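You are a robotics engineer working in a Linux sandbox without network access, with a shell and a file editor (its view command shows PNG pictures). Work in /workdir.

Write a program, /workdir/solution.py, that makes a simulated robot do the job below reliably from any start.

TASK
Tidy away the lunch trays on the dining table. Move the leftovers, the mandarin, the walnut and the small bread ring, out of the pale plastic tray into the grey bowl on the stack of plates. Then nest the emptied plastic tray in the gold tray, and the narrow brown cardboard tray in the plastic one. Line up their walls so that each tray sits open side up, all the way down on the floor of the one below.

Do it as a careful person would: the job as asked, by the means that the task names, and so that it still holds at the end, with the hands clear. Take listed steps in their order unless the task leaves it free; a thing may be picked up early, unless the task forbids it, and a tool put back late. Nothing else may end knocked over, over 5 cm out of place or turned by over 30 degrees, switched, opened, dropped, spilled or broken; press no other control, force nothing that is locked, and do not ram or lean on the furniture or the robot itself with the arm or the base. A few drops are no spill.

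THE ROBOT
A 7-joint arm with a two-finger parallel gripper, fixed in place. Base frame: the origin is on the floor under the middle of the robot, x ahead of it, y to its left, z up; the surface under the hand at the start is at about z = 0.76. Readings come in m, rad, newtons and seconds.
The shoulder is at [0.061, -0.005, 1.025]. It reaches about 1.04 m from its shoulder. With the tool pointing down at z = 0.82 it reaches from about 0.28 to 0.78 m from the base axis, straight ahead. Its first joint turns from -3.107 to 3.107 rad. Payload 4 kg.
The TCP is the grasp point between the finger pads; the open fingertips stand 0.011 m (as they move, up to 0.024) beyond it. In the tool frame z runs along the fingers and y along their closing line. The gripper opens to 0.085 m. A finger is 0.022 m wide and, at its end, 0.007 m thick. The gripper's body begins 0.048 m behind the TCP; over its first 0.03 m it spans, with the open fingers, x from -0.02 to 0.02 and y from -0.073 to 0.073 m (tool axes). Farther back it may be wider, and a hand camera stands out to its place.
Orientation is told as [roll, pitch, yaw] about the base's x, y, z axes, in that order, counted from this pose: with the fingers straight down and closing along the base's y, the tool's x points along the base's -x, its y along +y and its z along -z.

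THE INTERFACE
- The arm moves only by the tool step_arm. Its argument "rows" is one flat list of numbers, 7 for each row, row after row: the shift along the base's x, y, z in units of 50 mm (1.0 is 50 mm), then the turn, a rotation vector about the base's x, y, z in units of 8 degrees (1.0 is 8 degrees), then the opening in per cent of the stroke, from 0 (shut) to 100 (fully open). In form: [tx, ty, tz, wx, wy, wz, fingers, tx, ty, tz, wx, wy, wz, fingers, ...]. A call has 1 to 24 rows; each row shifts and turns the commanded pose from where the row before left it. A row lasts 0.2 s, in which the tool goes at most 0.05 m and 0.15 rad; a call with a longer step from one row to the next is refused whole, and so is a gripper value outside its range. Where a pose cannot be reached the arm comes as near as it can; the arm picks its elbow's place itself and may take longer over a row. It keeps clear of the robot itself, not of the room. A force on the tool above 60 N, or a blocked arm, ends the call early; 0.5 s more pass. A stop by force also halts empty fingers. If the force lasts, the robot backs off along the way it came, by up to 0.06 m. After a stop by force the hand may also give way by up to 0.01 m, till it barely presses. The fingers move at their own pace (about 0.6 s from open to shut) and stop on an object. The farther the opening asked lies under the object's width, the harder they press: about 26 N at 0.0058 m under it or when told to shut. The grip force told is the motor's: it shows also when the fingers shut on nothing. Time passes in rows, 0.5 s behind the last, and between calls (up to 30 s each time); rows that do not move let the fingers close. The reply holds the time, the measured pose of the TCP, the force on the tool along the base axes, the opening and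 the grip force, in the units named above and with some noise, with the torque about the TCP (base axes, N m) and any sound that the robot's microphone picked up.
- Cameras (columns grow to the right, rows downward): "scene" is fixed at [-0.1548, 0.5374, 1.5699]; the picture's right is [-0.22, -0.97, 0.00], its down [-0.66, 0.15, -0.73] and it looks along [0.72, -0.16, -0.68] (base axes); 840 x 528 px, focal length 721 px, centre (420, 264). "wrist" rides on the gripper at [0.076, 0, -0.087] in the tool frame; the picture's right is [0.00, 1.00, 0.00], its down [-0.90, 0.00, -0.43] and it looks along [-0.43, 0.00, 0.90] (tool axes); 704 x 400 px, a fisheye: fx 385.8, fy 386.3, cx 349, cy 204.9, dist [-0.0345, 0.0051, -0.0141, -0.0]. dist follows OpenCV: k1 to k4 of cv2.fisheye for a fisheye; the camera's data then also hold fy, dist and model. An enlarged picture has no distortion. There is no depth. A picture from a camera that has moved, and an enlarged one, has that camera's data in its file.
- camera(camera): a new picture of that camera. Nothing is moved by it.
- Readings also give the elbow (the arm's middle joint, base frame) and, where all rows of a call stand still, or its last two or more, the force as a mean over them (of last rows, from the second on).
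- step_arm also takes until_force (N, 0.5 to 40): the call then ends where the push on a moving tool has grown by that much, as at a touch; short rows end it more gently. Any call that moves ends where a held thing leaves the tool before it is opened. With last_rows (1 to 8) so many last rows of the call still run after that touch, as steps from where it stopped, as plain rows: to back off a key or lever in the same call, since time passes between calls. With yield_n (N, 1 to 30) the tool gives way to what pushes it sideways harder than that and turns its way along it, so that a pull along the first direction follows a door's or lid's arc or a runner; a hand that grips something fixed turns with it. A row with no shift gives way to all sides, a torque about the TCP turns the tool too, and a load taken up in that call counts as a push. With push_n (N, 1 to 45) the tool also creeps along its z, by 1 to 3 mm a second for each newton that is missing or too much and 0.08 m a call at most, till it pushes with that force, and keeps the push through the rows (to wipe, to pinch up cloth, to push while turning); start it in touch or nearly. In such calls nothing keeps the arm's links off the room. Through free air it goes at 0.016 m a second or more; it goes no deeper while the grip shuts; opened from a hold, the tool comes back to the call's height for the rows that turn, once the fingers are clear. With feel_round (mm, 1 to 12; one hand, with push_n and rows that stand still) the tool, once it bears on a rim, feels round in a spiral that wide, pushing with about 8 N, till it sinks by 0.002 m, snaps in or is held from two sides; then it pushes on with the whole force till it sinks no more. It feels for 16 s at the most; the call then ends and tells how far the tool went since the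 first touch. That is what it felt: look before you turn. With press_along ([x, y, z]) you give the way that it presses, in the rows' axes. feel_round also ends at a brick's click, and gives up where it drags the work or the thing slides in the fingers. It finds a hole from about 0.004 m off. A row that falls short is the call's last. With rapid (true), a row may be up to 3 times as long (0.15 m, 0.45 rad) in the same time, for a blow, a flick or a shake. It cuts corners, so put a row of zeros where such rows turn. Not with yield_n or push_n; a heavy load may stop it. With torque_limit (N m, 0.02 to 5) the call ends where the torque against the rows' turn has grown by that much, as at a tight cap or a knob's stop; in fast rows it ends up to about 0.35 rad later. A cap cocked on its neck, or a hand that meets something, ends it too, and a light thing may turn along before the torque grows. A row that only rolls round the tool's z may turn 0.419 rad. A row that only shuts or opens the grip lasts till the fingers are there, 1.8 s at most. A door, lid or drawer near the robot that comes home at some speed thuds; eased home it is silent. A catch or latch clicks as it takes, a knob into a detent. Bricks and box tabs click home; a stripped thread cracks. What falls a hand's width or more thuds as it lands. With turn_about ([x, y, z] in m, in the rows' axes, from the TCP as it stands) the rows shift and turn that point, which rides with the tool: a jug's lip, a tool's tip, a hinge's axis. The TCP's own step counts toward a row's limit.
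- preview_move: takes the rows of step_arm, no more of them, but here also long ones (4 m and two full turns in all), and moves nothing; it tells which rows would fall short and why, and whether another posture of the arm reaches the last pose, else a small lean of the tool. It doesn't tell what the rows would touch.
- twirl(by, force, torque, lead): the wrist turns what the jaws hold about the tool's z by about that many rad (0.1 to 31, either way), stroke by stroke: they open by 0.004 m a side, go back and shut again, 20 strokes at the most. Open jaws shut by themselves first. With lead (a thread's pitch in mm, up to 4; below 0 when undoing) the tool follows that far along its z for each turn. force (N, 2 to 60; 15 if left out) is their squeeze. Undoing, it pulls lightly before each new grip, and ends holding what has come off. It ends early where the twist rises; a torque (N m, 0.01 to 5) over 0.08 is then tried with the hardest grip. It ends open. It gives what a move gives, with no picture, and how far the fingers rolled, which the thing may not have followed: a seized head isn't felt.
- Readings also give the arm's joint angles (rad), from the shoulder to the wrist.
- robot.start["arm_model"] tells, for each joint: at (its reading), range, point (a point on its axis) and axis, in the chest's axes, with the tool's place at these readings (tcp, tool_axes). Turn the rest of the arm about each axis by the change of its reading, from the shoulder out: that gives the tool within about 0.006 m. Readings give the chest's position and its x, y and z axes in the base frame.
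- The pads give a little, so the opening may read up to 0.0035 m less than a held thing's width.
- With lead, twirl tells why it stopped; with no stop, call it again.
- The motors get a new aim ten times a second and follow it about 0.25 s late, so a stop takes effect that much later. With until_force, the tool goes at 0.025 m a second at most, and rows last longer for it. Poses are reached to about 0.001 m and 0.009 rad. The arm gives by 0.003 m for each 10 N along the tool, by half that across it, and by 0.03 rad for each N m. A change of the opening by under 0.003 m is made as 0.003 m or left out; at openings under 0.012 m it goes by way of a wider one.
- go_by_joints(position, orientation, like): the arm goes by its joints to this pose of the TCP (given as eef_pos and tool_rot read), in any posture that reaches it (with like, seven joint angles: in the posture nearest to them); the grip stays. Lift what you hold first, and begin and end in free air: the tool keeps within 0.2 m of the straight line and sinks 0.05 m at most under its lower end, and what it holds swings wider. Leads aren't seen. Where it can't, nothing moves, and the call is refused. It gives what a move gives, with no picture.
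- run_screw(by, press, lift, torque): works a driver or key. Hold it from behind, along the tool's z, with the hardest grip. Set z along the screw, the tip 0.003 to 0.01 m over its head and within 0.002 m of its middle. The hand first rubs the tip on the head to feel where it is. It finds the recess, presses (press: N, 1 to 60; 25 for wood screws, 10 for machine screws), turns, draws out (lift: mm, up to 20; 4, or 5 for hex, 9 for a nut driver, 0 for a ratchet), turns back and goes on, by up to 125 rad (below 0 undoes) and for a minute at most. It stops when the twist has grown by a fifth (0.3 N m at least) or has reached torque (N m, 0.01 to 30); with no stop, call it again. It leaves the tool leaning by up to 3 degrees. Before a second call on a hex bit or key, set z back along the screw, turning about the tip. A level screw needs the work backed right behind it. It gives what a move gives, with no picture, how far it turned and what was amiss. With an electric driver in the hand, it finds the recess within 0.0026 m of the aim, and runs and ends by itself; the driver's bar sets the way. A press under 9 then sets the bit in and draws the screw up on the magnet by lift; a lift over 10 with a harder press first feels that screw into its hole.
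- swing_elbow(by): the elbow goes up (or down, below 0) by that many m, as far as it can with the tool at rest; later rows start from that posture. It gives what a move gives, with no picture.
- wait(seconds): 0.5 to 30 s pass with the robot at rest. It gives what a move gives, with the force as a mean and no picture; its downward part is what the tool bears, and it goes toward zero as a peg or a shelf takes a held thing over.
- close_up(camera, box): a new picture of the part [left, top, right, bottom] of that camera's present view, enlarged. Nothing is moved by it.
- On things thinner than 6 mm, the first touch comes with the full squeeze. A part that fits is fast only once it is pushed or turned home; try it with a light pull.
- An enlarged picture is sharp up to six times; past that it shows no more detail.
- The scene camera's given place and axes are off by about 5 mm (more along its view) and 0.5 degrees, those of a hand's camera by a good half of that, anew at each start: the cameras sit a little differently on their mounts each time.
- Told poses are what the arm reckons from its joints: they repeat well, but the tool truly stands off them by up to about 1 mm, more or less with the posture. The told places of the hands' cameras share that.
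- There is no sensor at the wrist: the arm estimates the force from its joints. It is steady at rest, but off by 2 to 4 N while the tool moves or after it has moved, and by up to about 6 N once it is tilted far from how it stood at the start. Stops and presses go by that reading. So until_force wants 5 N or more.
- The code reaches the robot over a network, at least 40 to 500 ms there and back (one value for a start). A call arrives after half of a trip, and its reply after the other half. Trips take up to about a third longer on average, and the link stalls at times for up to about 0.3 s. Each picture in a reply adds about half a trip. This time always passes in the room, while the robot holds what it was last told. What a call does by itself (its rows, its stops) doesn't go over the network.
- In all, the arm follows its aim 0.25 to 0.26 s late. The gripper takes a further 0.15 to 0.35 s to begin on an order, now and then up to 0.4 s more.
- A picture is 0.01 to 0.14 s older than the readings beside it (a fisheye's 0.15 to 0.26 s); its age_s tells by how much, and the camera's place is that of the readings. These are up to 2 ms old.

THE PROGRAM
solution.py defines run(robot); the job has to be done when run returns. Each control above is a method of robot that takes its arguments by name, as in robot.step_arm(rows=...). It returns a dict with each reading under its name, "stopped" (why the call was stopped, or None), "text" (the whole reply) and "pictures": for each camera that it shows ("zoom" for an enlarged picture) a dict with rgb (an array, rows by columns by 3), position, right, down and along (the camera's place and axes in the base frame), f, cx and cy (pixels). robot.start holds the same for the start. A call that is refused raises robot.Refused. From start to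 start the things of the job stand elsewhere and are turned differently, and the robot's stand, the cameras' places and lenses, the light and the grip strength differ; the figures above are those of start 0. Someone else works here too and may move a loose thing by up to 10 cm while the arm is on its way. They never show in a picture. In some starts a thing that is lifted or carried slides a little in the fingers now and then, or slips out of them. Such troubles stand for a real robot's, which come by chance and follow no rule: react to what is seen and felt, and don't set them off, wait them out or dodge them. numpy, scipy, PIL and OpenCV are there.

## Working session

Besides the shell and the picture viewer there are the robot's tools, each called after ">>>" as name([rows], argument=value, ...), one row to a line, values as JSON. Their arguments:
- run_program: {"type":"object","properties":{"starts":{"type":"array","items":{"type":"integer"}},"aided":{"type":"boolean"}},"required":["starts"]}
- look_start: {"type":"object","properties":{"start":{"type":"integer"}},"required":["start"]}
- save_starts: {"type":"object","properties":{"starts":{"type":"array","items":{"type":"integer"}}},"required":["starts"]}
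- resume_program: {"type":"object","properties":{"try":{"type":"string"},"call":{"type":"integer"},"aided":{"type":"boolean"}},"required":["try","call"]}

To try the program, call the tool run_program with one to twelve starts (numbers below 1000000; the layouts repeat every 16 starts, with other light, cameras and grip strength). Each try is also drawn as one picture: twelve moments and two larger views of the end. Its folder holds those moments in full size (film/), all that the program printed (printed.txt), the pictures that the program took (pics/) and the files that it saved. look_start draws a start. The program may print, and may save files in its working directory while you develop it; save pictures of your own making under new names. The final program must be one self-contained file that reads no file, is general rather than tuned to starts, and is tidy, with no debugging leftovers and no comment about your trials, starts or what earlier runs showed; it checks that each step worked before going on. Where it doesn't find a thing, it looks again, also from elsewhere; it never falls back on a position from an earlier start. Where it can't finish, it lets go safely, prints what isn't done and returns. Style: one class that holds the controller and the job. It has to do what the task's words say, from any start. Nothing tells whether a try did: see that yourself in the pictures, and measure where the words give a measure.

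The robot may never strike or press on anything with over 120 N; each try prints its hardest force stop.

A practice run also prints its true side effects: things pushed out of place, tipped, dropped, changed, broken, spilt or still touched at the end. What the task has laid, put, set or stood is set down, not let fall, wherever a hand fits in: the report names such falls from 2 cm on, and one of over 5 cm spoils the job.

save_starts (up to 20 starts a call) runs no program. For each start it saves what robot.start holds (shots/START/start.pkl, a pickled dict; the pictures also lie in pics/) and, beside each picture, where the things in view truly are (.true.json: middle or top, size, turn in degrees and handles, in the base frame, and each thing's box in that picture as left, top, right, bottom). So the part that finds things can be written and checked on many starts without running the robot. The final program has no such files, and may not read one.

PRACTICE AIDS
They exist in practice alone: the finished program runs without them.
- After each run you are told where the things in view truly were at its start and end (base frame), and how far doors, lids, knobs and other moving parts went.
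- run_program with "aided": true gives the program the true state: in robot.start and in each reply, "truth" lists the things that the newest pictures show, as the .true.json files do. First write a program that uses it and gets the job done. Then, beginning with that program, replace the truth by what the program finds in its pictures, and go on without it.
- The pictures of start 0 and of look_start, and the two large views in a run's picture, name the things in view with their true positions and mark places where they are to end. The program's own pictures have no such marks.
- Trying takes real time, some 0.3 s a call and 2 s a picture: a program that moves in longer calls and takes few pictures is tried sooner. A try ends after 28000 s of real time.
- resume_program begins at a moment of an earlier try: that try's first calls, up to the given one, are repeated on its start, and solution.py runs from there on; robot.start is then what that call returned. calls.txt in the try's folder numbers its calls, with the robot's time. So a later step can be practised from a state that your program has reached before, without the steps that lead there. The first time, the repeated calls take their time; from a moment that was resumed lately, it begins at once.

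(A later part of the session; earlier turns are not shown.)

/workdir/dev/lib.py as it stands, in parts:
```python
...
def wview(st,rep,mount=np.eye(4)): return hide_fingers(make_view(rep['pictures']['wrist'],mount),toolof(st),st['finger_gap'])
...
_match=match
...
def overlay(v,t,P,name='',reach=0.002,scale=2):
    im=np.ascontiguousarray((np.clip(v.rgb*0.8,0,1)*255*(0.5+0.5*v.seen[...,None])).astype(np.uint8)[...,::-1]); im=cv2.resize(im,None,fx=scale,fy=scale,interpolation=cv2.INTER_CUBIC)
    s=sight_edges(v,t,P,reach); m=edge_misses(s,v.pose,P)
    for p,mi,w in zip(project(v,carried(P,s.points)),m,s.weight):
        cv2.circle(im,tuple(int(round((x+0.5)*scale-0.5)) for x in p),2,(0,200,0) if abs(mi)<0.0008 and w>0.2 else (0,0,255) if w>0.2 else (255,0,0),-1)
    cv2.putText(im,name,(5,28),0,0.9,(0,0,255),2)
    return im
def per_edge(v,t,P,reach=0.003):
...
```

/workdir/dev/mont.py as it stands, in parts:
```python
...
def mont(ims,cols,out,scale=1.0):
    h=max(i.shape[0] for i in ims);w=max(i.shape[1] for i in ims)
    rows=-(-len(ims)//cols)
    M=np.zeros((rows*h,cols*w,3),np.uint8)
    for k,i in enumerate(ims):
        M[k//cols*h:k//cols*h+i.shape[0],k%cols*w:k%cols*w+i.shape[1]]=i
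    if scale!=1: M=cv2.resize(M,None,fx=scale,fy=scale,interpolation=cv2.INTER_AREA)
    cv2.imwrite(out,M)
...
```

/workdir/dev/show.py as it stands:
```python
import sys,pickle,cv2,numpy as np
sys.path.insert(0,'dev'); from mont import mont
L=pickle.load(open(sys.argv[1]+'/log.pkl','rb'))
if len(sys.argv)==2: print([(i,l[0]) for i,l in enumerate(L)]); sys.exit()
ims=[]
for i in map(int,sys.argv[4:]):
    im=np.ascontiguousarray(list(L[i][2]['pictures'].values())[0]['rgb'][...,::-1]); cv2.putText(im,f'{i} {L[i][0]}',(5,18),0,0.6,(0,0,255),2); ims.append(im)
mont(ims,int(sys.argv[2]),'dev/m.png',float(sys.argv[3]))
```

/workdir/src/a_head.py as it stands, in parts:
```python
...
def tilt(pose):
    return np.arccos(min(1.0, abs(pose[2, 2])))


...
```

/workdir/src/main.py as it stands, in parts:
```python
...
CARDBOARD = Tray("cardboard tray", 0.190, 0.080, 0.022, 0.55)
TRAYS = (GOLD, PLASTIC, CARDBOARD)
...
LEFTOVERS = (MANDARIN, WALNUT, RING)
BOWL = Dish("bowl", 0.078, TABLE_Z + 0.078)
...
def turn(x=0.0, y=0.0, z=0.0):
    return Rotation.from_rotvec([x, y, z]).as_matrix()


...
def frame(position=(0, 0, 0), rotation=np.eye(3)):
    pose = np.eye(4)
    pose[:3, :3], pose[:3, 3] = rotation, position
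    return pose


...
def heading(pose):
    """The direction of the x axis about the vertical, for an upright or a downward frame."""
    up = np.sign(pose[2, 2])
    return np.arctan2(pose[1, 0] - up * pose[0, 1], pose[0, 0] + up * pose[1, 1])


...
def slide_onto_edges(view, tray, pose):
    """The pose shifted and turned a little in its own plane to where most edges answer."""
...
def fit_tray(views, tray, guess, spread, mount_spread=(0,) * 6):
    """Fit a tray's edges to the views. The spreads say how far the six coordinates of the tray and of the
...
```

View /workdir/runs/016_start0/film.png

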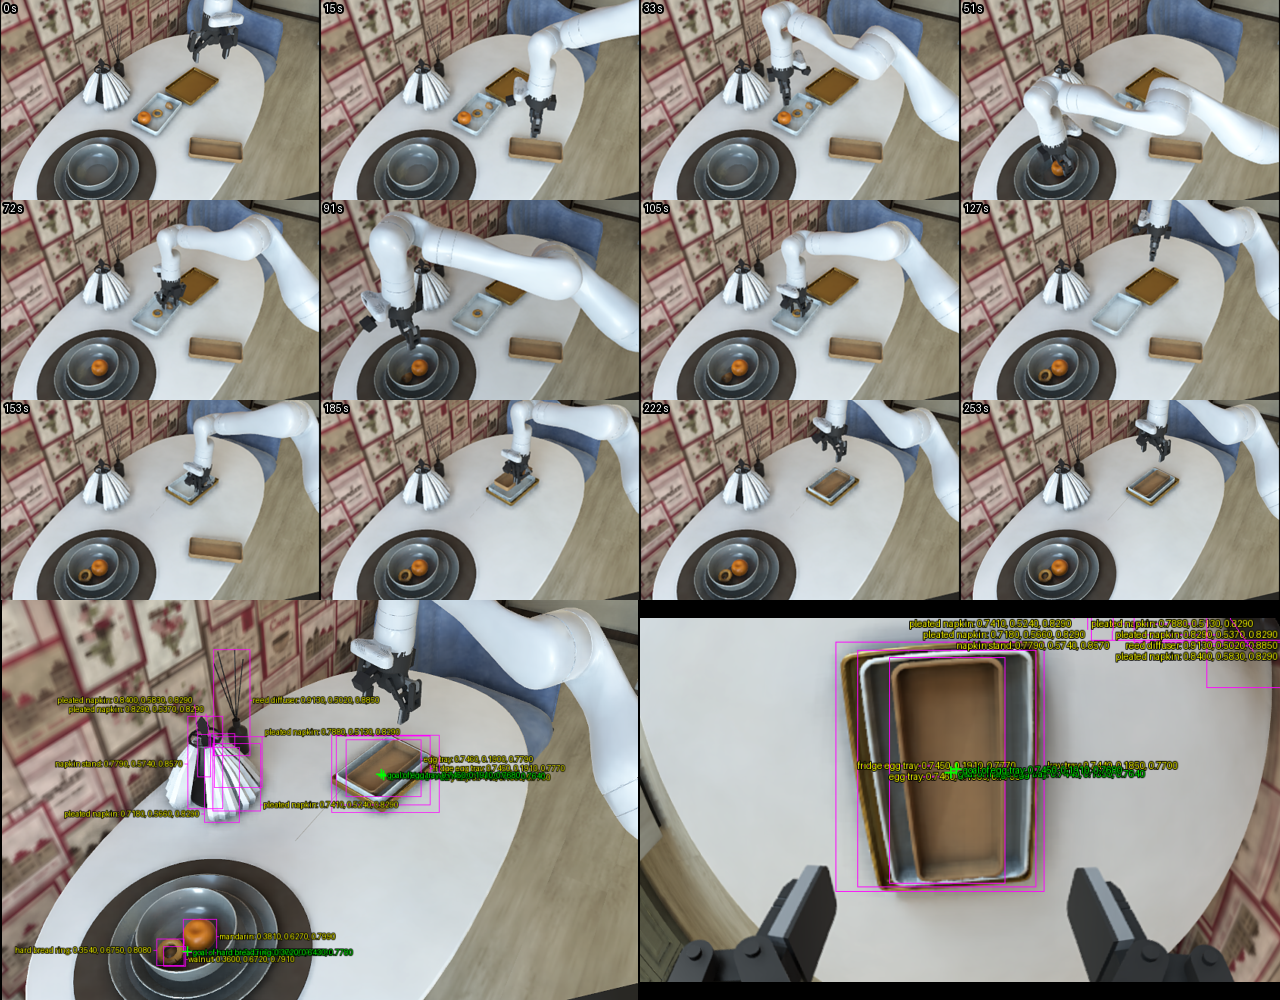

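```bash
cd /workdir; sed 's/ *$//' runs/016_start0/printed.txt | cut -c1-190 | sed -n 151,300p; python3 dev/show.py runs/016_start0 3 0.6 11 14 15 19 20 21 22 23 26
```

```text
   mv t=163.1 n1 [0.7229 0.2065 0.9583 h119.8 t3.4] e [-0.3 -0.2  0.5] tw 1.78 q3 -0.18 q7 1.75 F [0.3, 0.7, -2.5] ask 85.0 gap 85.1/0.1
   look 24
     fit plastic tray [0.7467 0.1884 0.7899 h-55.1 t0.0] 0.75 199
   measure plastic tray [0.7467 0.1884 0.7899 h-55.1 t0.0]
   mv t=167.8 n14 [0.3608 0.2367 0.9520 h137.2 t0.0] e [ 0.  -0.8 -0.7] tw 1.71 q3 -0.39 q7 1.58 F [0.6, -0.3, -2.6] ask 85.0 gap 85.1/0.1
   look 25
     fit cardboard tray [0.3778 0.2188 0.7814 h68.7 t0.0] 0.73 82
     fit cardboard tray [0.3778 0.2188 0.7814 h68.7 t0.0] 0.73 82
   measure cardboard tray [0.3778 0.2188 0.7814 h68.7 t0.0]
   mv t=172.1 n13 [0.3530 0.2596 0.8461 h68.7 t0.0] e [-0.1  0.6 -0.3] tw 0.46 q3 -0.08 q7 0.42 F [0.3, -1.0, -0.9] ask 26.0 gap 26.2/0.0
   look 26
   confirm cardboard tray [0.3792 0.2197 0.7809 h68.3 t0.0]
   mv t=173.5 n3 [0.3547 0.2607 0.8155 h68.3 t0.0] e [ 0.4 -0.6 -0.2] tw 0.46 q3 -0.07 q7 0.41 F [1.3, 0.0, -0.9] ask 26.0 gap 26.2/0.1
   mv t=176.1 n10 [0.3547 0.2607 0.7905 h68.3 t0.0] e [ 0.1 -0.5  0.9] tw 0.46 q3 -0.07 q7 0.40 F [1.8, 0.9, -0.1] ask 26.0 gap 26.2/0.2
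   mv t=177.2 n1 [0.3548 0.2602 0.7914 h68.3 t0.1] e [0.1 0.1 0.1] tw 0.46 q3 -0.07 q7 0.40 F [1.8, 0.9, -0.1] ask 0.0 gap 3.8/22.5
   mv t=179.3 n7 [0.3549 0.2603 0.8376 h68.3 t0.1] e [-0.5  0.6 -0.3] tw 0.46 q3 -0.09 q7 0.41 F [-0.9, -1.6, -2.6] ask 0.0 gap 3.8/22.2
   look 27
   held [0.3801 0.2190 0.8265 h68.1 t0.4] slid [-0.8 -1.8 -0.2] [-0.1  0.3 -0.2]
   mv t=184.9 n22 [0.6999 0.1865 0.8421 h125.0 t0.5] e [ 0.8 -0.5 -0. ] tw 1.90 q3 -0.32 q7 1.78 F [-0.4, -2.0, -1.4] ask 0.0 gap 3.8/22.0
   look 28
   held [0.7497 0.1851 0.8315 h124.8 t0.4] slid [ 0.5 -0.2  0.4] [-0.1 -0.2 -0. ]
   confirm plastic tray [0.7485 0.1896 0.7899 h-54.9 t0.0]
   mv t=186.4 n2 [0.7007 0.1888 0.8316 h125.3 t3.1] e [-0.2  0.2  0.3] tw 1.87 q3 -0.28 q7 1.75 F [-0.6, -0.1, -0.9] ask 0.0 gap 3.8/22.4
   mv t=188.4 n7 [0.7007 0.1888 0.8186 h125.3 t3.1] e [ 0.  -0.1 -0.5] tw 1.86 q3 -0.28 q7 1.73 F [0.3, 1.8, -0.4] ask 0.0 gap 3.8/22.4
   mv t=189.7 n4 [0.6967 0.1945 0.8186 h125.3 t3.1] e [ 0.1  0.6 -0.1] tw 1.86 q3 -0.28 q7 1.73 F [2.0, 0.3, -2.1] ask 0.0 gap 3.8/22.5
   mv t=191.4 n6 [0.6976 0.1932 0.8127 h125.3 t0.4] e [-0.6 -0.5  0.1] tw 1.89 q3 -0.31 q7 1.76 F [0.4, 0.8, -2.3] ask 0.0 gap 3.8/22.2
   mv t=193.8 n9 [0.6984 0.1920 0.7987 h125.3 t0.4] e [-0.   0.2  1. ] tw 1.89 q3 -0.31 q7 1.76 F [-2.2, 0.9, 2.9] ask 0.0 gap 3.8/23.0
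   look 29
   held [0.7484 0.1901 0.7894 h125.1 t0.3] slid [-1.7 -0.   0.2] [-0.   0.1 -0. ]
   mv t=195.5 n1 [0.6984 0.1922 0.7997 h125.3 t0.1] e [ 0.1 -0.1 -1.2] tw 1.89 q3 -0.31 q7 1.76 F [0.7, 1.6, 0.2] ask 12.0 gap 12.2/0.0
   mv t=197.0 n5 [0.6985 0.1921 0.8385 h125.4 t0.2] e [0.1 0.1 0.5] tw 1.89 q3 -0.32 q7 1.77 F [1.0, 1.0, -1.4] ask 12.0 gap 12.2/0.1
   mv t=198.2 n3 [0.6986 0.1922 0.9200 h125.4 t0.2] e [-0.7  0.3 -0.1] tw 1.89 q3 -0.32 q7 1.80 F [0.2, 1.4, -2.5] ask 12.0 gap 12.2/0.1
   mv t=199.6 n2 [0.7247 0.2076 0.9582 h124.1 t3.4] e [ 0.5 -0.6  0.2] tw 1.86 q3 -0.31 q7 1.81 F [1.2, 1.2, -1.4] ask 85.0 gap 85.1/0.1
   look 30
     fit plastic tray [0.7452 0.1910 0.7896 h-54.8 t0.0] 0.97 218
     fit plastic tray [0.8450 0.2618 0.7850 h-54.8 t0.0] 0.02 0
   measure plastic tray [0.7452 0.1910 0.7896 h-54.8 t0.0]
   mv t=202.2 n1 [0.7252 0.2084 0.9593 h122.4 t3.4] e [-0.  -0.   0.1] tw 1.82 q3 -0.30 q7 1.76 F [1.1, 0.7, -1.5] ask 85.0 gap 85.1/0.0
   look 31
     fit cardboard tray [0.7466 0.1903 0.7908 h124.9 t0.0] 1.00 88
     fit cardboard tray [0.7466 0.1903 0.7907 h-55.1 t0.0] 1.00 88
   measure cardboard tray [0.7466 0.1903 0.7908 h124.9 t0.0]
STEP clear_leftover mandarin t=202.2
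   mv t=208.4 n22 [0.3377 0.6297 1.0061 h168.5 t6.9] e [ 0.1  0.1 -1. ] tw 1.78 q3 -0.45 q7 1.68 F [1.7, -1.7, -1.6] ask 85.0 gap 85.1/0.1
   look 32
   measure bowl [0.3720 0.6440 0.8380 h0.0 t0.0]
   measure mandarin [0.3794 0.6291 0.8000 h30.0 t0.0]
   measure walnut None
   measure bread ring [0.3626 0.6782 0.7835 h0.0 t0.0]
STEP clear_leftover walnut t=208.4
   mv t=210.7 n1 [0.3389 0.6315 1.0061 h166.6 t6.9] e [-0.6 -0.1 -0.8] tw 1.74 q3 -0.15 q7 1.72 F [0.5, -0.4, -0.8] ask 85.0 gap 85.1/0.1
   look 33
   measure bowl [0.3730 0.6430 0.8380 h0.0 t0.0]
   measure mandarin [0.3796 0.6286 0.8000 h40.0 t0.0]
   measure walnut [0.3150 0.6487 0.8051 h85.0 t0.0]
   measure bread ring [0.3641 0.6769 0.7835 h75.0 t0.0]
STEP clear_leftover bread ring t=210.7
   mv t=211.6 n1 [0.3401 0.6315 1.0063 h164.2 t6.9] e [1.  0.3 0.6] tw 1.71 q3 -0.14 q7 1.68 F [1.2, 0.5, -2.2] ask 85.0 gap 85.1/0.0
   look 34
   measure bowl [0.3720 0.6430 0.8380 h0.0 t0.0]
   measure mandarin [0.3795 0.6288 0.8000 h30.0 t0.0]
   measure walnut None
   measure bread ring [0.3625 0.6773 0.7835 h-40.0 t0.0]
STEP nest plastic tray t=211.6
   mv t=216.9 n22 [0.7240 0.2054 0.9495 h113.4 t3.4] e [-0.4 -0.1 -0.6] tw 1.67 q3 -0.02 q7 1.68 F [-0.2, 1.8, -3.1] ask 85.0 gap 85.1/0.0
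   look 35
     fit gold tray [0.7440 0.1855 0.7806 h-55.0 t0.0] 0.98 127
     fit gold tray [0.7440 0.1855 0.7807 h-55.0 t0.0] 0.98 127
   measure gold tray [0.7440 0.1855 0.7806 h-55.0 t0.0]
   mv t=219.2 n1 [0.7261 0.2114 0.9585 h111.9 t3.4] e [-0.1 -0.2  0.6] tw 1.64 q3 -0.02 q7 1.65 F [1.2, 1.3, -2.1] ask 85.0 gap 85.1/0.1
   look 36
     fit plastic tray [0.7451 0.1913 0.7891 h-54.7 t0.0] 0.97 218
     fit plastic tray [0.8405 0.2678 0.7851 h-54.8 t0.0] 0.00 0
   measure plastic tray [0.7451 0.1913 0.7891 h-54.7 t0.0]
STEP nest cardboard tray t=219.2
   mv t=222.1 n1 [0.7268 0.2120 0.9586 h109.9 t3.4] e [0.5 0.6 0. ] tw 1.60 q3 -0.01 q7 1.61 F [-0.6, 1.0, -1.6] ask 85.0 gap 85.1/0.0
   look 37
     fit plastic tray [0.7443 0.1911 0.7882 h-54.7 t0.0] 0.95 213
     fit plastic tray [0.8515 0.2503 0.7851 h-54.8 t0.0] 0.02 0
   measure plastic tray [0.7443 0.1911 0.7882 h-54.7 t0.0]
   mv t=224.7 n1 [0.7260 0.2104 0.9594 h107.5 t4.6] e [-0.6 -0.4 -0.2] tw 1.56 q3 -0.01 q7 1.57 F [-0.6, 2.2, -1.8] ask 85.0 gap 85.1/0.1
   look 38
     fit cardboard tray [0.7362 0.1990 0.7960 h125.1 t17.2] 0.59 77
   measure cardboard tray [0.7362 0.1990 0.7960 h125.1 t17.2]
   mv t=227.2 n4 [0.7469 0.2419 0.8715 h125.1 t17.2] e [ 0.2 -0.3  0.9] tw 1.88 q3 -0.10 q7 1.89 F [2.2, 1.3, -2.2] ask 26.0 gap 25.9/0.0
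   look 39
   confirm cardboard tray [0.7368 0.1993 0.7974 h125.1 t17.2]
   mv t=228.2 n2 [0.7475 0.2422 0.8430 h125.1 t17.2] e [-0.3  0.3 -0.7] tw 1.88 q3 -0.10 q7 1.90 F [0.5, -1.0, -0.1] ask 26.0 gap 25.9/0.0
   mv t=230.8 n10 [0.7475 0.2422 0.8180 h125.1 t17.2] e [0.1 0.6 0.6] tw 1.88 q3 -0.10 q7 1.89 F [1.2, 1.8, 0.6] ask 26.0 gap 25.9/0.0
   mv t=231.9 n1 [0.7476 0.2428 0.8186 h125.1 t17.2] e [0. 0. 0.] tw 1.88 q3 -0.10 q7 1.89 F [1.2, 1.9, 0.6] ask 0.0 gap 0.0/19.9
   mv t=233.1 n1 [0.7476 0.2428 0.8186 h125.1 t17.2] e [0.  0.  0.1] tw 1.88 q3 -0.10 q7 1.89 F [1.2, 1.9, 0.6] ask 26.0 gap 25.9/0.1
Starting this step again: the fingers missed the wall of the cardboard tray.
   mv t=234.4 n4 [0.7476 0.2428 0.9200 h125.1 t17.2] e [ 0.   0.1 -0.1] tw 1.88 q3 -0.12 q7 1.87 F [1.2, 1.1, -1.4] ask 26.0 gap 25.9/0.0
   mv t=236.0 n2 [0.7207 0.2091 0.9582 h123.5 t3.4] e [ 0.4 -0.7 -0.2] tw 1.84 q3 -0.05 q7 1.84 F [-0.3, 0.6, 0.4] ask 85.0 gap 85.1/0.1
   look 40
     fit plastic tray [0.7449 0.1911 0.7892 h-54.8 t0.0] 0.91 213
     fit plastic tray [0.8308 0.2815 0.7850 h-54.8 t0.0] 0.00 0
   measure plastic tray [0.7449 0.1911 0.7892 h-54.8 t0.0]
   mv t=238.7 n1 [0.7170 0.2184 0.9596 h122.2 t2.3] e [-0.5  0.6  0.3] tw 1.81 q3 -0.05 q7 1.80 F [2.0, 0.2, -1.3] ask 85.0 gap 85.1/0.0
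   look 41
     fit cardboard tray [0.7384 0.2014 0.7973 h124.2 t5.9] 0.73 70
     fit cardboard tray [0.7456 0.1891 0.7953 h-54.8 t11.7] 0.59 79
   measure cardboard tray [0.7456 0.1891 0.7953 h-54.8 t11.7]
   mv t=241.8 n4 [0.7577 0.2331 0.8675 h125.2 t11.7] e [ 0.1 -0.5  0.2] tw 1.88 q3 -0.10 q7 1.87 F [-1.0, 0.0, -0.5] ask 26.0 gap 25.6/0.1
   look 42
   confirm cardboard tray [0.7456 0.1900 0.7959 h-54.8 t11.7]
   mv t=242.8 n2 [0.7577 0.2341 0.8381 h125.2 t11.7] e [-0.6  0.4 -1.2] tw 1.88 q3 -0.07 q7 1.89 F [2.3, -0.1, -0.8] ask 26.0 gap 25.6/0.0
   mv t=245.2 n9 [0.7577 0.2341 0.8131 h125.2 t11.7] e [ 0.6 -0.3  0.9] tw 1.89 q3 -0.07 q7 1.90 F [0.0, 1.8, 0.2] ask 26.0 gap 25.6/0.1
   mv t=246.3 n1 [0.7583 0.2338 0.8140 h125.4 t11.7] e [-0.3 -0.1  0.2] tw 1.88 q3 -0.07 q7 1.89 F [0.8, 1.6, -1.9] ask 0.0 gap 0.0/21.4
   mv t=247.5 n1 [0.7580 0.2337 0.8142 h125.4 t11.9] e [ 0.   0.  -0.2] tw 1.88 q3 -0.07 q7 1.89 F [2.2, 2.0, -0.9] ask 26.0 gap 25.9/0.1
Starting this step again: the fingers missed the wall of the cardboard tray.
   mv t=248.8 n4 [0.7580 0.2337 0.9200 h125.4 t11.9] e [-0.4  0.   0.4] tw 1.88 q3 -0.07 q7 1.88 F [-1.0, 1.4, -2.2] ask 26.0 gap 25.9/0.0
   mv t=250.3 n2 [0.7212 0.2090 0.9582 h124.0 t3.4] e [ 0.4  0.5 -0.3] tw 1.85 q3 -0.04 q7 1.85 F [0.7, 0.6, -2.2] ask 85.0 gap 85.1/0.1
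   look 43
     fit plastic tray [0.7453 0.1910 0.7892 h-54.8 t0.0] 0.96 217
     fit plastic tray [0.8415 0.2669 0.7849 h-54.8 t0.0] 0.00 0
   measure plastic tray [0.7453 0.1910 0.7892 h-54.8 t0.0]
   mv t=252.8 n1 [0.7227 0.2085 0.9593 h121.8 t3.4] e [ 0.4 -0.2 -0.2] tw 1.81 q3 -0.04 q7 1.81 F [-0.4, 0.9, -1.5] ask 85.0 gap 85.1/0.1
   look 44
     fit cardboard tray [0.7460 0.1906 0.7901 h-54.6 t0.0] 0.73 82
   measure cardboard tray [0.7460 0.1906 0.7901 h-54.6 t0.0]
The leftovers are in the bowl and the trays are nested.
```

View /workdir/dev/m.png

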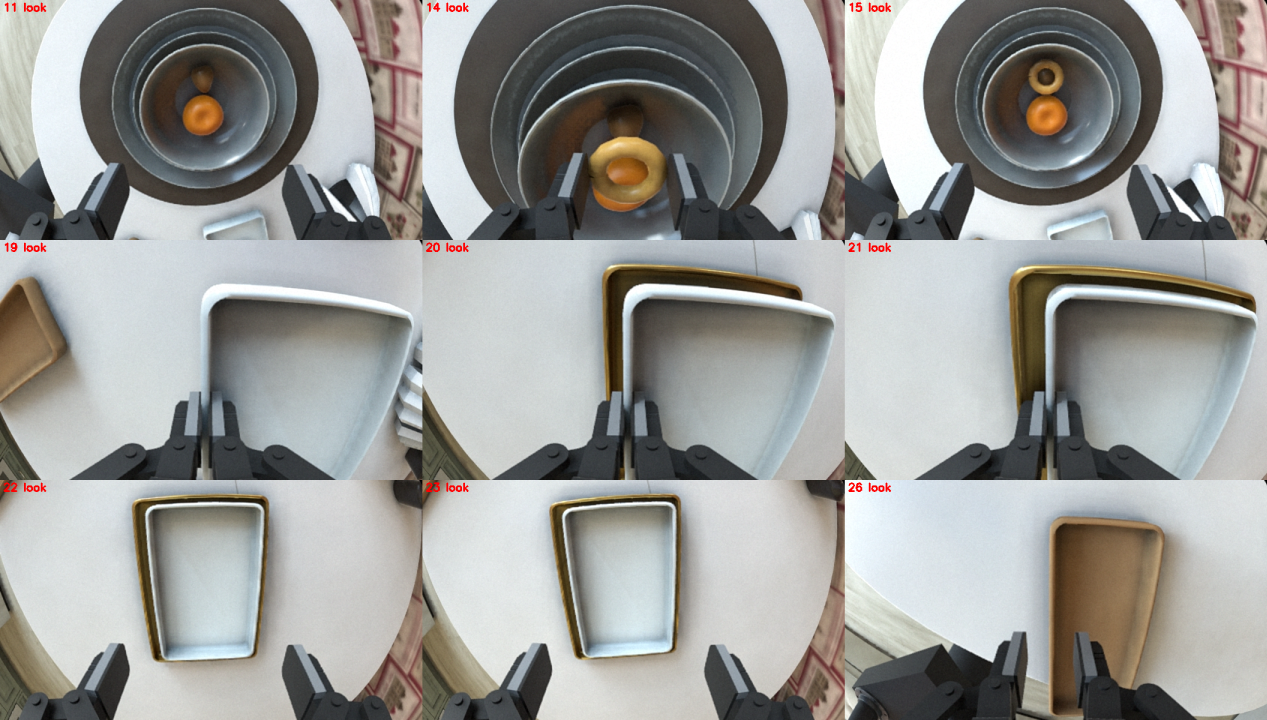

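```bash
cd /workdir; cat dev/lib.py; cat dev/mont.py; python3 dev/show.py runs/016_start0 2 0.9 31 38 41 44
```

```text
import sys,pickle,json,time
sys.path.insert(0,'dev')
from mont import mont
exec(open('src/a_head.py').read())
np.set_printoptions(precision=2,suppress=True,linewidth=200)
TN={GOLD:'key tray',PLASTIC:'fridge egg tray',CARDBOARD:'egg tray',MANDARIN:'mandarin',WALNUT:'walnut',RING:'hard bread ring'}
def tpose(truth,t):
    if t is BOWL:
        o=[o for o in truth if o['name'] in('laid bowl','soup bowl')]
        return frame((*o[0].get('top',o[0].get('centre'))[:2],BOWL.rim_z)) if o else None
    o=[o for o in truth if o['name']==TN[t] and 'centre' in o]
    if not o:
        o=[o for o in truth if o['name']==TN[t]]
        if not o: return None
        o=dict(o[0]); o['centre']=[*o['top'][:2],o['top'][2]-0.004+t.height/2]
    else: o=o[0]
    yaw=np.radians(o['yaw'])+(np.pi/2 if t is PLASTIC else 0)
    return frame([*o['centre'][:2],o['centre'][2]+(t.height/2 if t in TRAYS else 0)],turn(z=yaw))
def err(P,T):
    if P is None: return 'None'
    if T is None: return 'no truth'
    d=(P[:3,3]-T[:3,3])*1e3
    return '(%5.1f %5.1f %5.1f |%5.1f t%.1f)'%(*d,np.degrees(wrap(2*(heading(P)-heading(T)))/2),np.degrees(tilt(P)))
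def toolof(st): return frame(st['eef_pos'],Rotation.from_euler('xyz',st['tool_rot']).as_matrix()@TOLD_ZERO)
def wview(st,rep,mount=np.eye(4)): return hide_fingers(make_view(rep['pictures']['wrist'],mount),toolof(st),st['finger_gap'])
RUNS=['runs/004_start0']+[f'runs/006_start{s}' for s in (5,6,8,12,14,1)]
_match=match
LAST=[0]
def match(*a,**k):
    r=_match(*a,**k); LAST[0]=r[0]; return r
def overlay(v,t,P,name='',reach=0.002,scale=2):
    im=np.ascontiguousarray((np.clip(v.rgb*0.8,0,1)*255*(0.5+0.5*v.seen[...,None])).astype(np.uint8)[...,::-1]); im=cv2.resize(im,None,fx=scale,fy=scale,interpolation=cv2.INTER_CUBIC)
    s=sight_edges(v,t,P,reach); m=edge_misses(s,v.pose,P)
    for p,mi,w in zip(project(v,carried(P,s.points)),m,s.weight):
        cv2.circle(im,tuple(int(round((x+0.5)*scale-0.5)) for x in p),2,(0,200,0) if abs(mi)<0.0008 and w>0.2 else (0,0,255) if w>0.2 else (255,0,0),-1)
    cv2.putText(im,name,(5,28),0,0.9,(0,0,255),2)
    return im
def per_edge(v,t,P,reach=0.003):
    s=sight_edges(v,t,P,reach); m=edge_misses(s,v.pose,P)*1e3; out=[]
    half=np.array([t.length,t.width,0])/2
    keys=np.round(np.c_[s.normals[:,:2],(np.abs(s.normals)@half-(s.points*s.normals).sum(1))*1e3,s.points[:,2]*1e3],1)
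    eye=np.linalg.inv(P)[:3]@v.pose[:,3]
    for k in np.unique(keys,axis=0):
        i=(keys==k).all(1); g=i&(s.weight>0.2); n=np.array([*k[:2],0])
        slope=((s.points[i][0]-eye)@n)/(eye[2]-s.points[i][0,2])
        out.append((k,i.sum(),g.sum(),np.median(m[g]) if g.any() else np.nan,np.std(m[g]) if g.any() else np.nan,slope))
    return out
MOUNTS=pickle.load(open('dev/mounts.pkl','rb'))
def logs(runs=RUNS[1:]):
    for run in runs:
        for i,(name,st,rep) in enumerate(pickle.load(open(run+'/log.pkl','rb'))):
            if 'wrist' in rep['pictures']: yield run,i,name,st,rep
import sys,cv2,numpy as np
def mont(ims,cols,out,scale=1.0):
    h=max(i.shape[0] for i in ims);w=max(i.shape[1] for i in ims)
    rows=-(-len(ims)//cols)
    M=np.zeros((rows*h,cols*w,3),np.uint8)
    for k,i in enumerate(ims):
        M[k//cols*h:k//cols*h+i.shape[0],k%cols*w:k%cols*w+i.shape[1]]=i
    if scale!=1: M=cv2.resize(M,None,fx=scale,fy=scale,interpolation=cv2.INTER_AREA)
    cv2.imwrite(out,M)
if __name__=='__main__':
    mont([cv2.imread(f) for f in sys.argv[4:]],int(sys.argv[2]),sys.argv[1],float(sys.argv[3]))
```

View /workdir/dev/m.png

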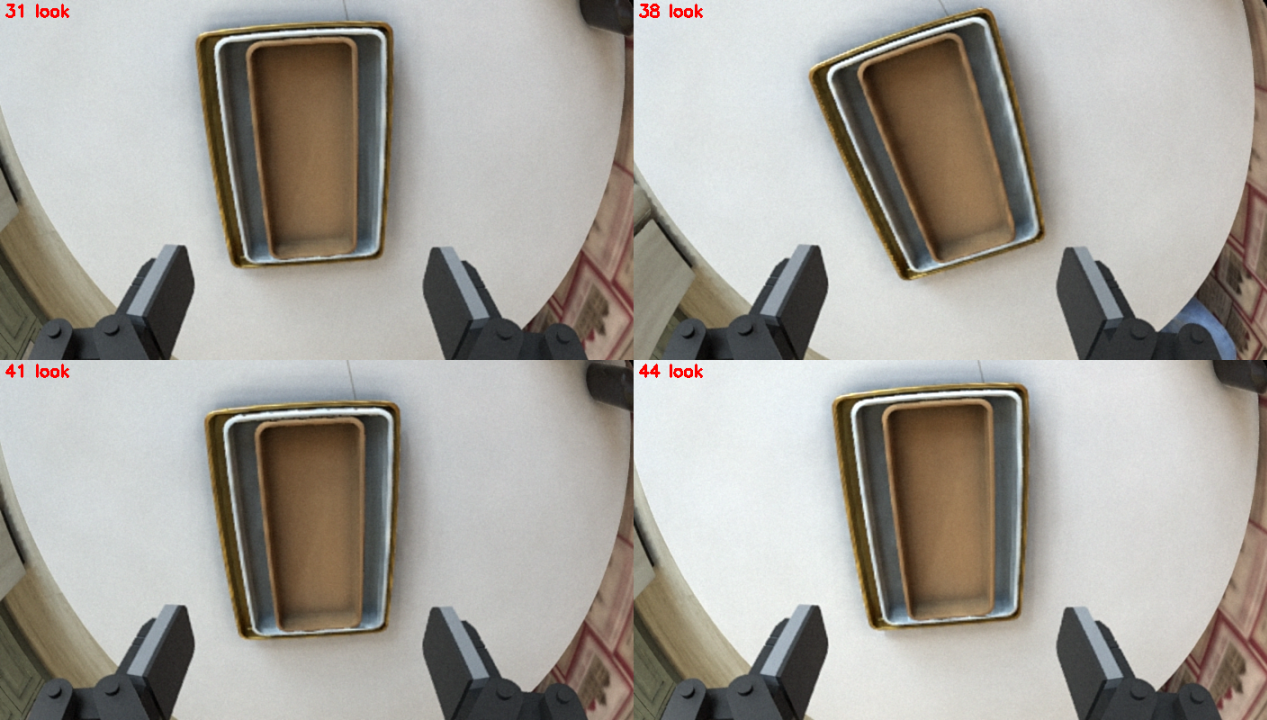

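```bash
cd /workdir; python3 - <<'E'
s=open('dev/lib.py').read()
s=s.replace("exec(open('src/a_head.py').read())","exec(open('src/main.py').read())\ndef tilt(P): return np.arccos(min(1,abs(P[2,2])))\ndef F(P): return 'None' if P is None else '[%.4f %.4f %.4f h%.1f t%.1f]'%(*P[:3,3],np.degrees(heading(P)),np.degrees(tilt(P)))")
s=s.replace("""_match=match
LAST=[0]
def match(*a,**k):
    r=_match(*a,**k); LAST[0]=r[0]; return r
""","")
s+="""
BYNAME={t.name:t for t in (*TRAYS,*LEFTOVERS,BOWL)}
_C={}
def look(run,i):
    if run not in _C: _C.clear(); _C[run]=pickle.load(open(run+'/log.pkl','rb'))
    _,st,rep=_C[run][i]
    return wview(st,rep,st['mount']),st,{BYNAME[k]:v for k,v in st['places'].items()}
"""
open('dev/lib.py','w').write(s)
E
cat > dev/t1.py <<'E'
exec(open('dev/lib.py').read())
G=frame((0.746,0.190,0.790),turn(z=np.radians(-55)))
ims=[]
for i in (31,38,41,44):
    v,st,pl=look('runs/016_start0',i)
    s=slide_onto_edges(v,CARDBOARD,G)
    f=fit_tray([v],CARDBOARD,s,(0.02,0.02,0.001,0,0,0.1))
    f2=fit_tray([v],CARDBOARD,G,(0.02,0.02,0.001,0,0,0.1))
    print(i,F(s),F(f.pose),f.support,f.count,'|',F(f2.pose),f2.support,f2.count)
    for e in per_edge(v,CARDBOARD,G): print('   ',e)
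    ims.append(overlay(v,CARDBOARD,f.pose,str(i),scale=2)[0:700,350:1050])
mont(ims,2,'dev/m.png')
E
python3 dev/t1.py
```

```text
31 [0.7468 0.1906 0.7900 h-55.0 t0.0] [0.7466 0.1903 0.7908 h-55.1 t0.0] 1.0 88 | [0.7466 0.1903 0.7907 h-55.1 t0.0] 1.0 88
    (array([ -1. ,  -0. ,   0.3, -18. ]), np.int64(11), np.int64(11), np.float64(-0.2500000000001251), np.float64(0.07186994682201188), np.float64(-0.04485878635886046))
    (array([-0. , -1. ,  0.3, -0.3]), np.int64(33), np.int64(33), np.float64(-0.5000000000000698), np.float64(0.1522708427442584), np.float64(0.14936494524026792))
    (array([ 0. ,  1. ,  0.3, -0.3]), np.int64(33), np.int64(33), np.float64(1.0000000000001188), np.float64(0.1552568297872652), np.float64(0.16776327480504313))
    (array([ 1. ,  0. ,  0.3, -0.3]), np.int64(11), np.int64(11), np.float64(0.25000000000022227), np.float64(0.3593497341100324), np.float64(0.8045046912423027))
38 [0.7449 0.1916 0.7900 h-55.0 t0.0] [0.7459 0.1911 0.7906 h-54.9 t0.0] 0.5454545454545454 0 | [0.7459 0.1911 0.7906 h-54.9 t0.0] 0.5 0
    (array([ -1. ,  -0. ,   0.3, -18. ]), np.int64(11), np.int64(11), np.float64(0.7499999999999174), np.float64(0.09642365197998384), np.float64(-0.03283956043958448))
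    (array([-0. , -1. ,  0.3, -0.3]), np.int64(33), np.int64(33), np.float64(-0.25000000000021533), np.float64(0.1789547244093577), np.float64(0.22615336892094867))
    (array([ 0. ,  1. ,  0.3, -0.3]), np.int64(33), np.int64(33), np.float64(0.7500000000002227), np.float64(0.1499923475244183), np.float64(0.08970478150807291))
    (array([ 1. ,  0. ,  0.3, -0.3]), np.int64(11), np.int64(11), np.float64(-2.2499999999999467), np.float64(0.321412173266611), np.float64(0.7885968585402718))
41 [0.7468 0.1906 0.7900 h-54.5 t0.0] [0.7472 0.1898 0.7916 h-54.8 t0.0] 0.5 0 | [0.7472 0.1898 0.7916 h-54.8 t0.0] 0.5 0
    (array([ -1. ,  -0. ,   0.3, -18. ]), np.int64(11), np.int64(11), np.float64(-1.0000000000000286), np.float64(0.2082988952252669), np.float64(-0.09210731533483585))
    (array([-0. , -1. ,  0.3, -0.3]), np.int64(33), np.int64(33), np.float64(-0.49999999999991024), np.float64(0.2828508288271939), np.float64(0.1491254852602325))
    (array([ 0. ,  1. ,  0.3, -0.3]), np.int64(33), np.int64(33), np.float64(1.2499999999999247), np.float64(0.2134697394485715), np.float64(0.16673305121425958))
    (array([ 1. ,  0. ,  0.3, -0.3]), np.int64(11), np.int64(11), np.float64(-0.24999999999997247), np.float64(0.38969154998823397), np.float64(0.852038685819563))
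44 [0.7454 0.1908 0.7900 h-54.5 t0.0] [0.7460 0.1906 0.7903 h-54.6 t0.0] 0.7272727272727273 82 | [0.7460 0.1906 0.7902 h-54.6 t0.0] 0.7272727272727273 82
    (array([ -1. ,  -0. ,   0.3, -18. ]), np.int64(11), np.int64(11), np.float64(0.24999999999998634), np.float64(0.22498852128662794), np.float64(-0.046130638156089046))
    (array([-0. , -1. ,  0.3, -0.3]), np.int64(33), np.int64(33), np.float64(-0.25000000000005573), np.float64(0.3522523617443233), np.float64(0.14386721173790099))
    (array([ 0. ,  1. ,  0.3, -0.3]), np.int64(33), np.int64(33), np.float64(0.5000000000000491), np.float64(0.350619286830489), np.float64(0.1731465343060195))
    (array([ 1. ,  0. ,  0.3, -0.3]), np.int64(11), np.int64(11), np.float64(-1.750000000000057), np.float64(0.3082877265056974), np.float64(0.8055922140019633))
```

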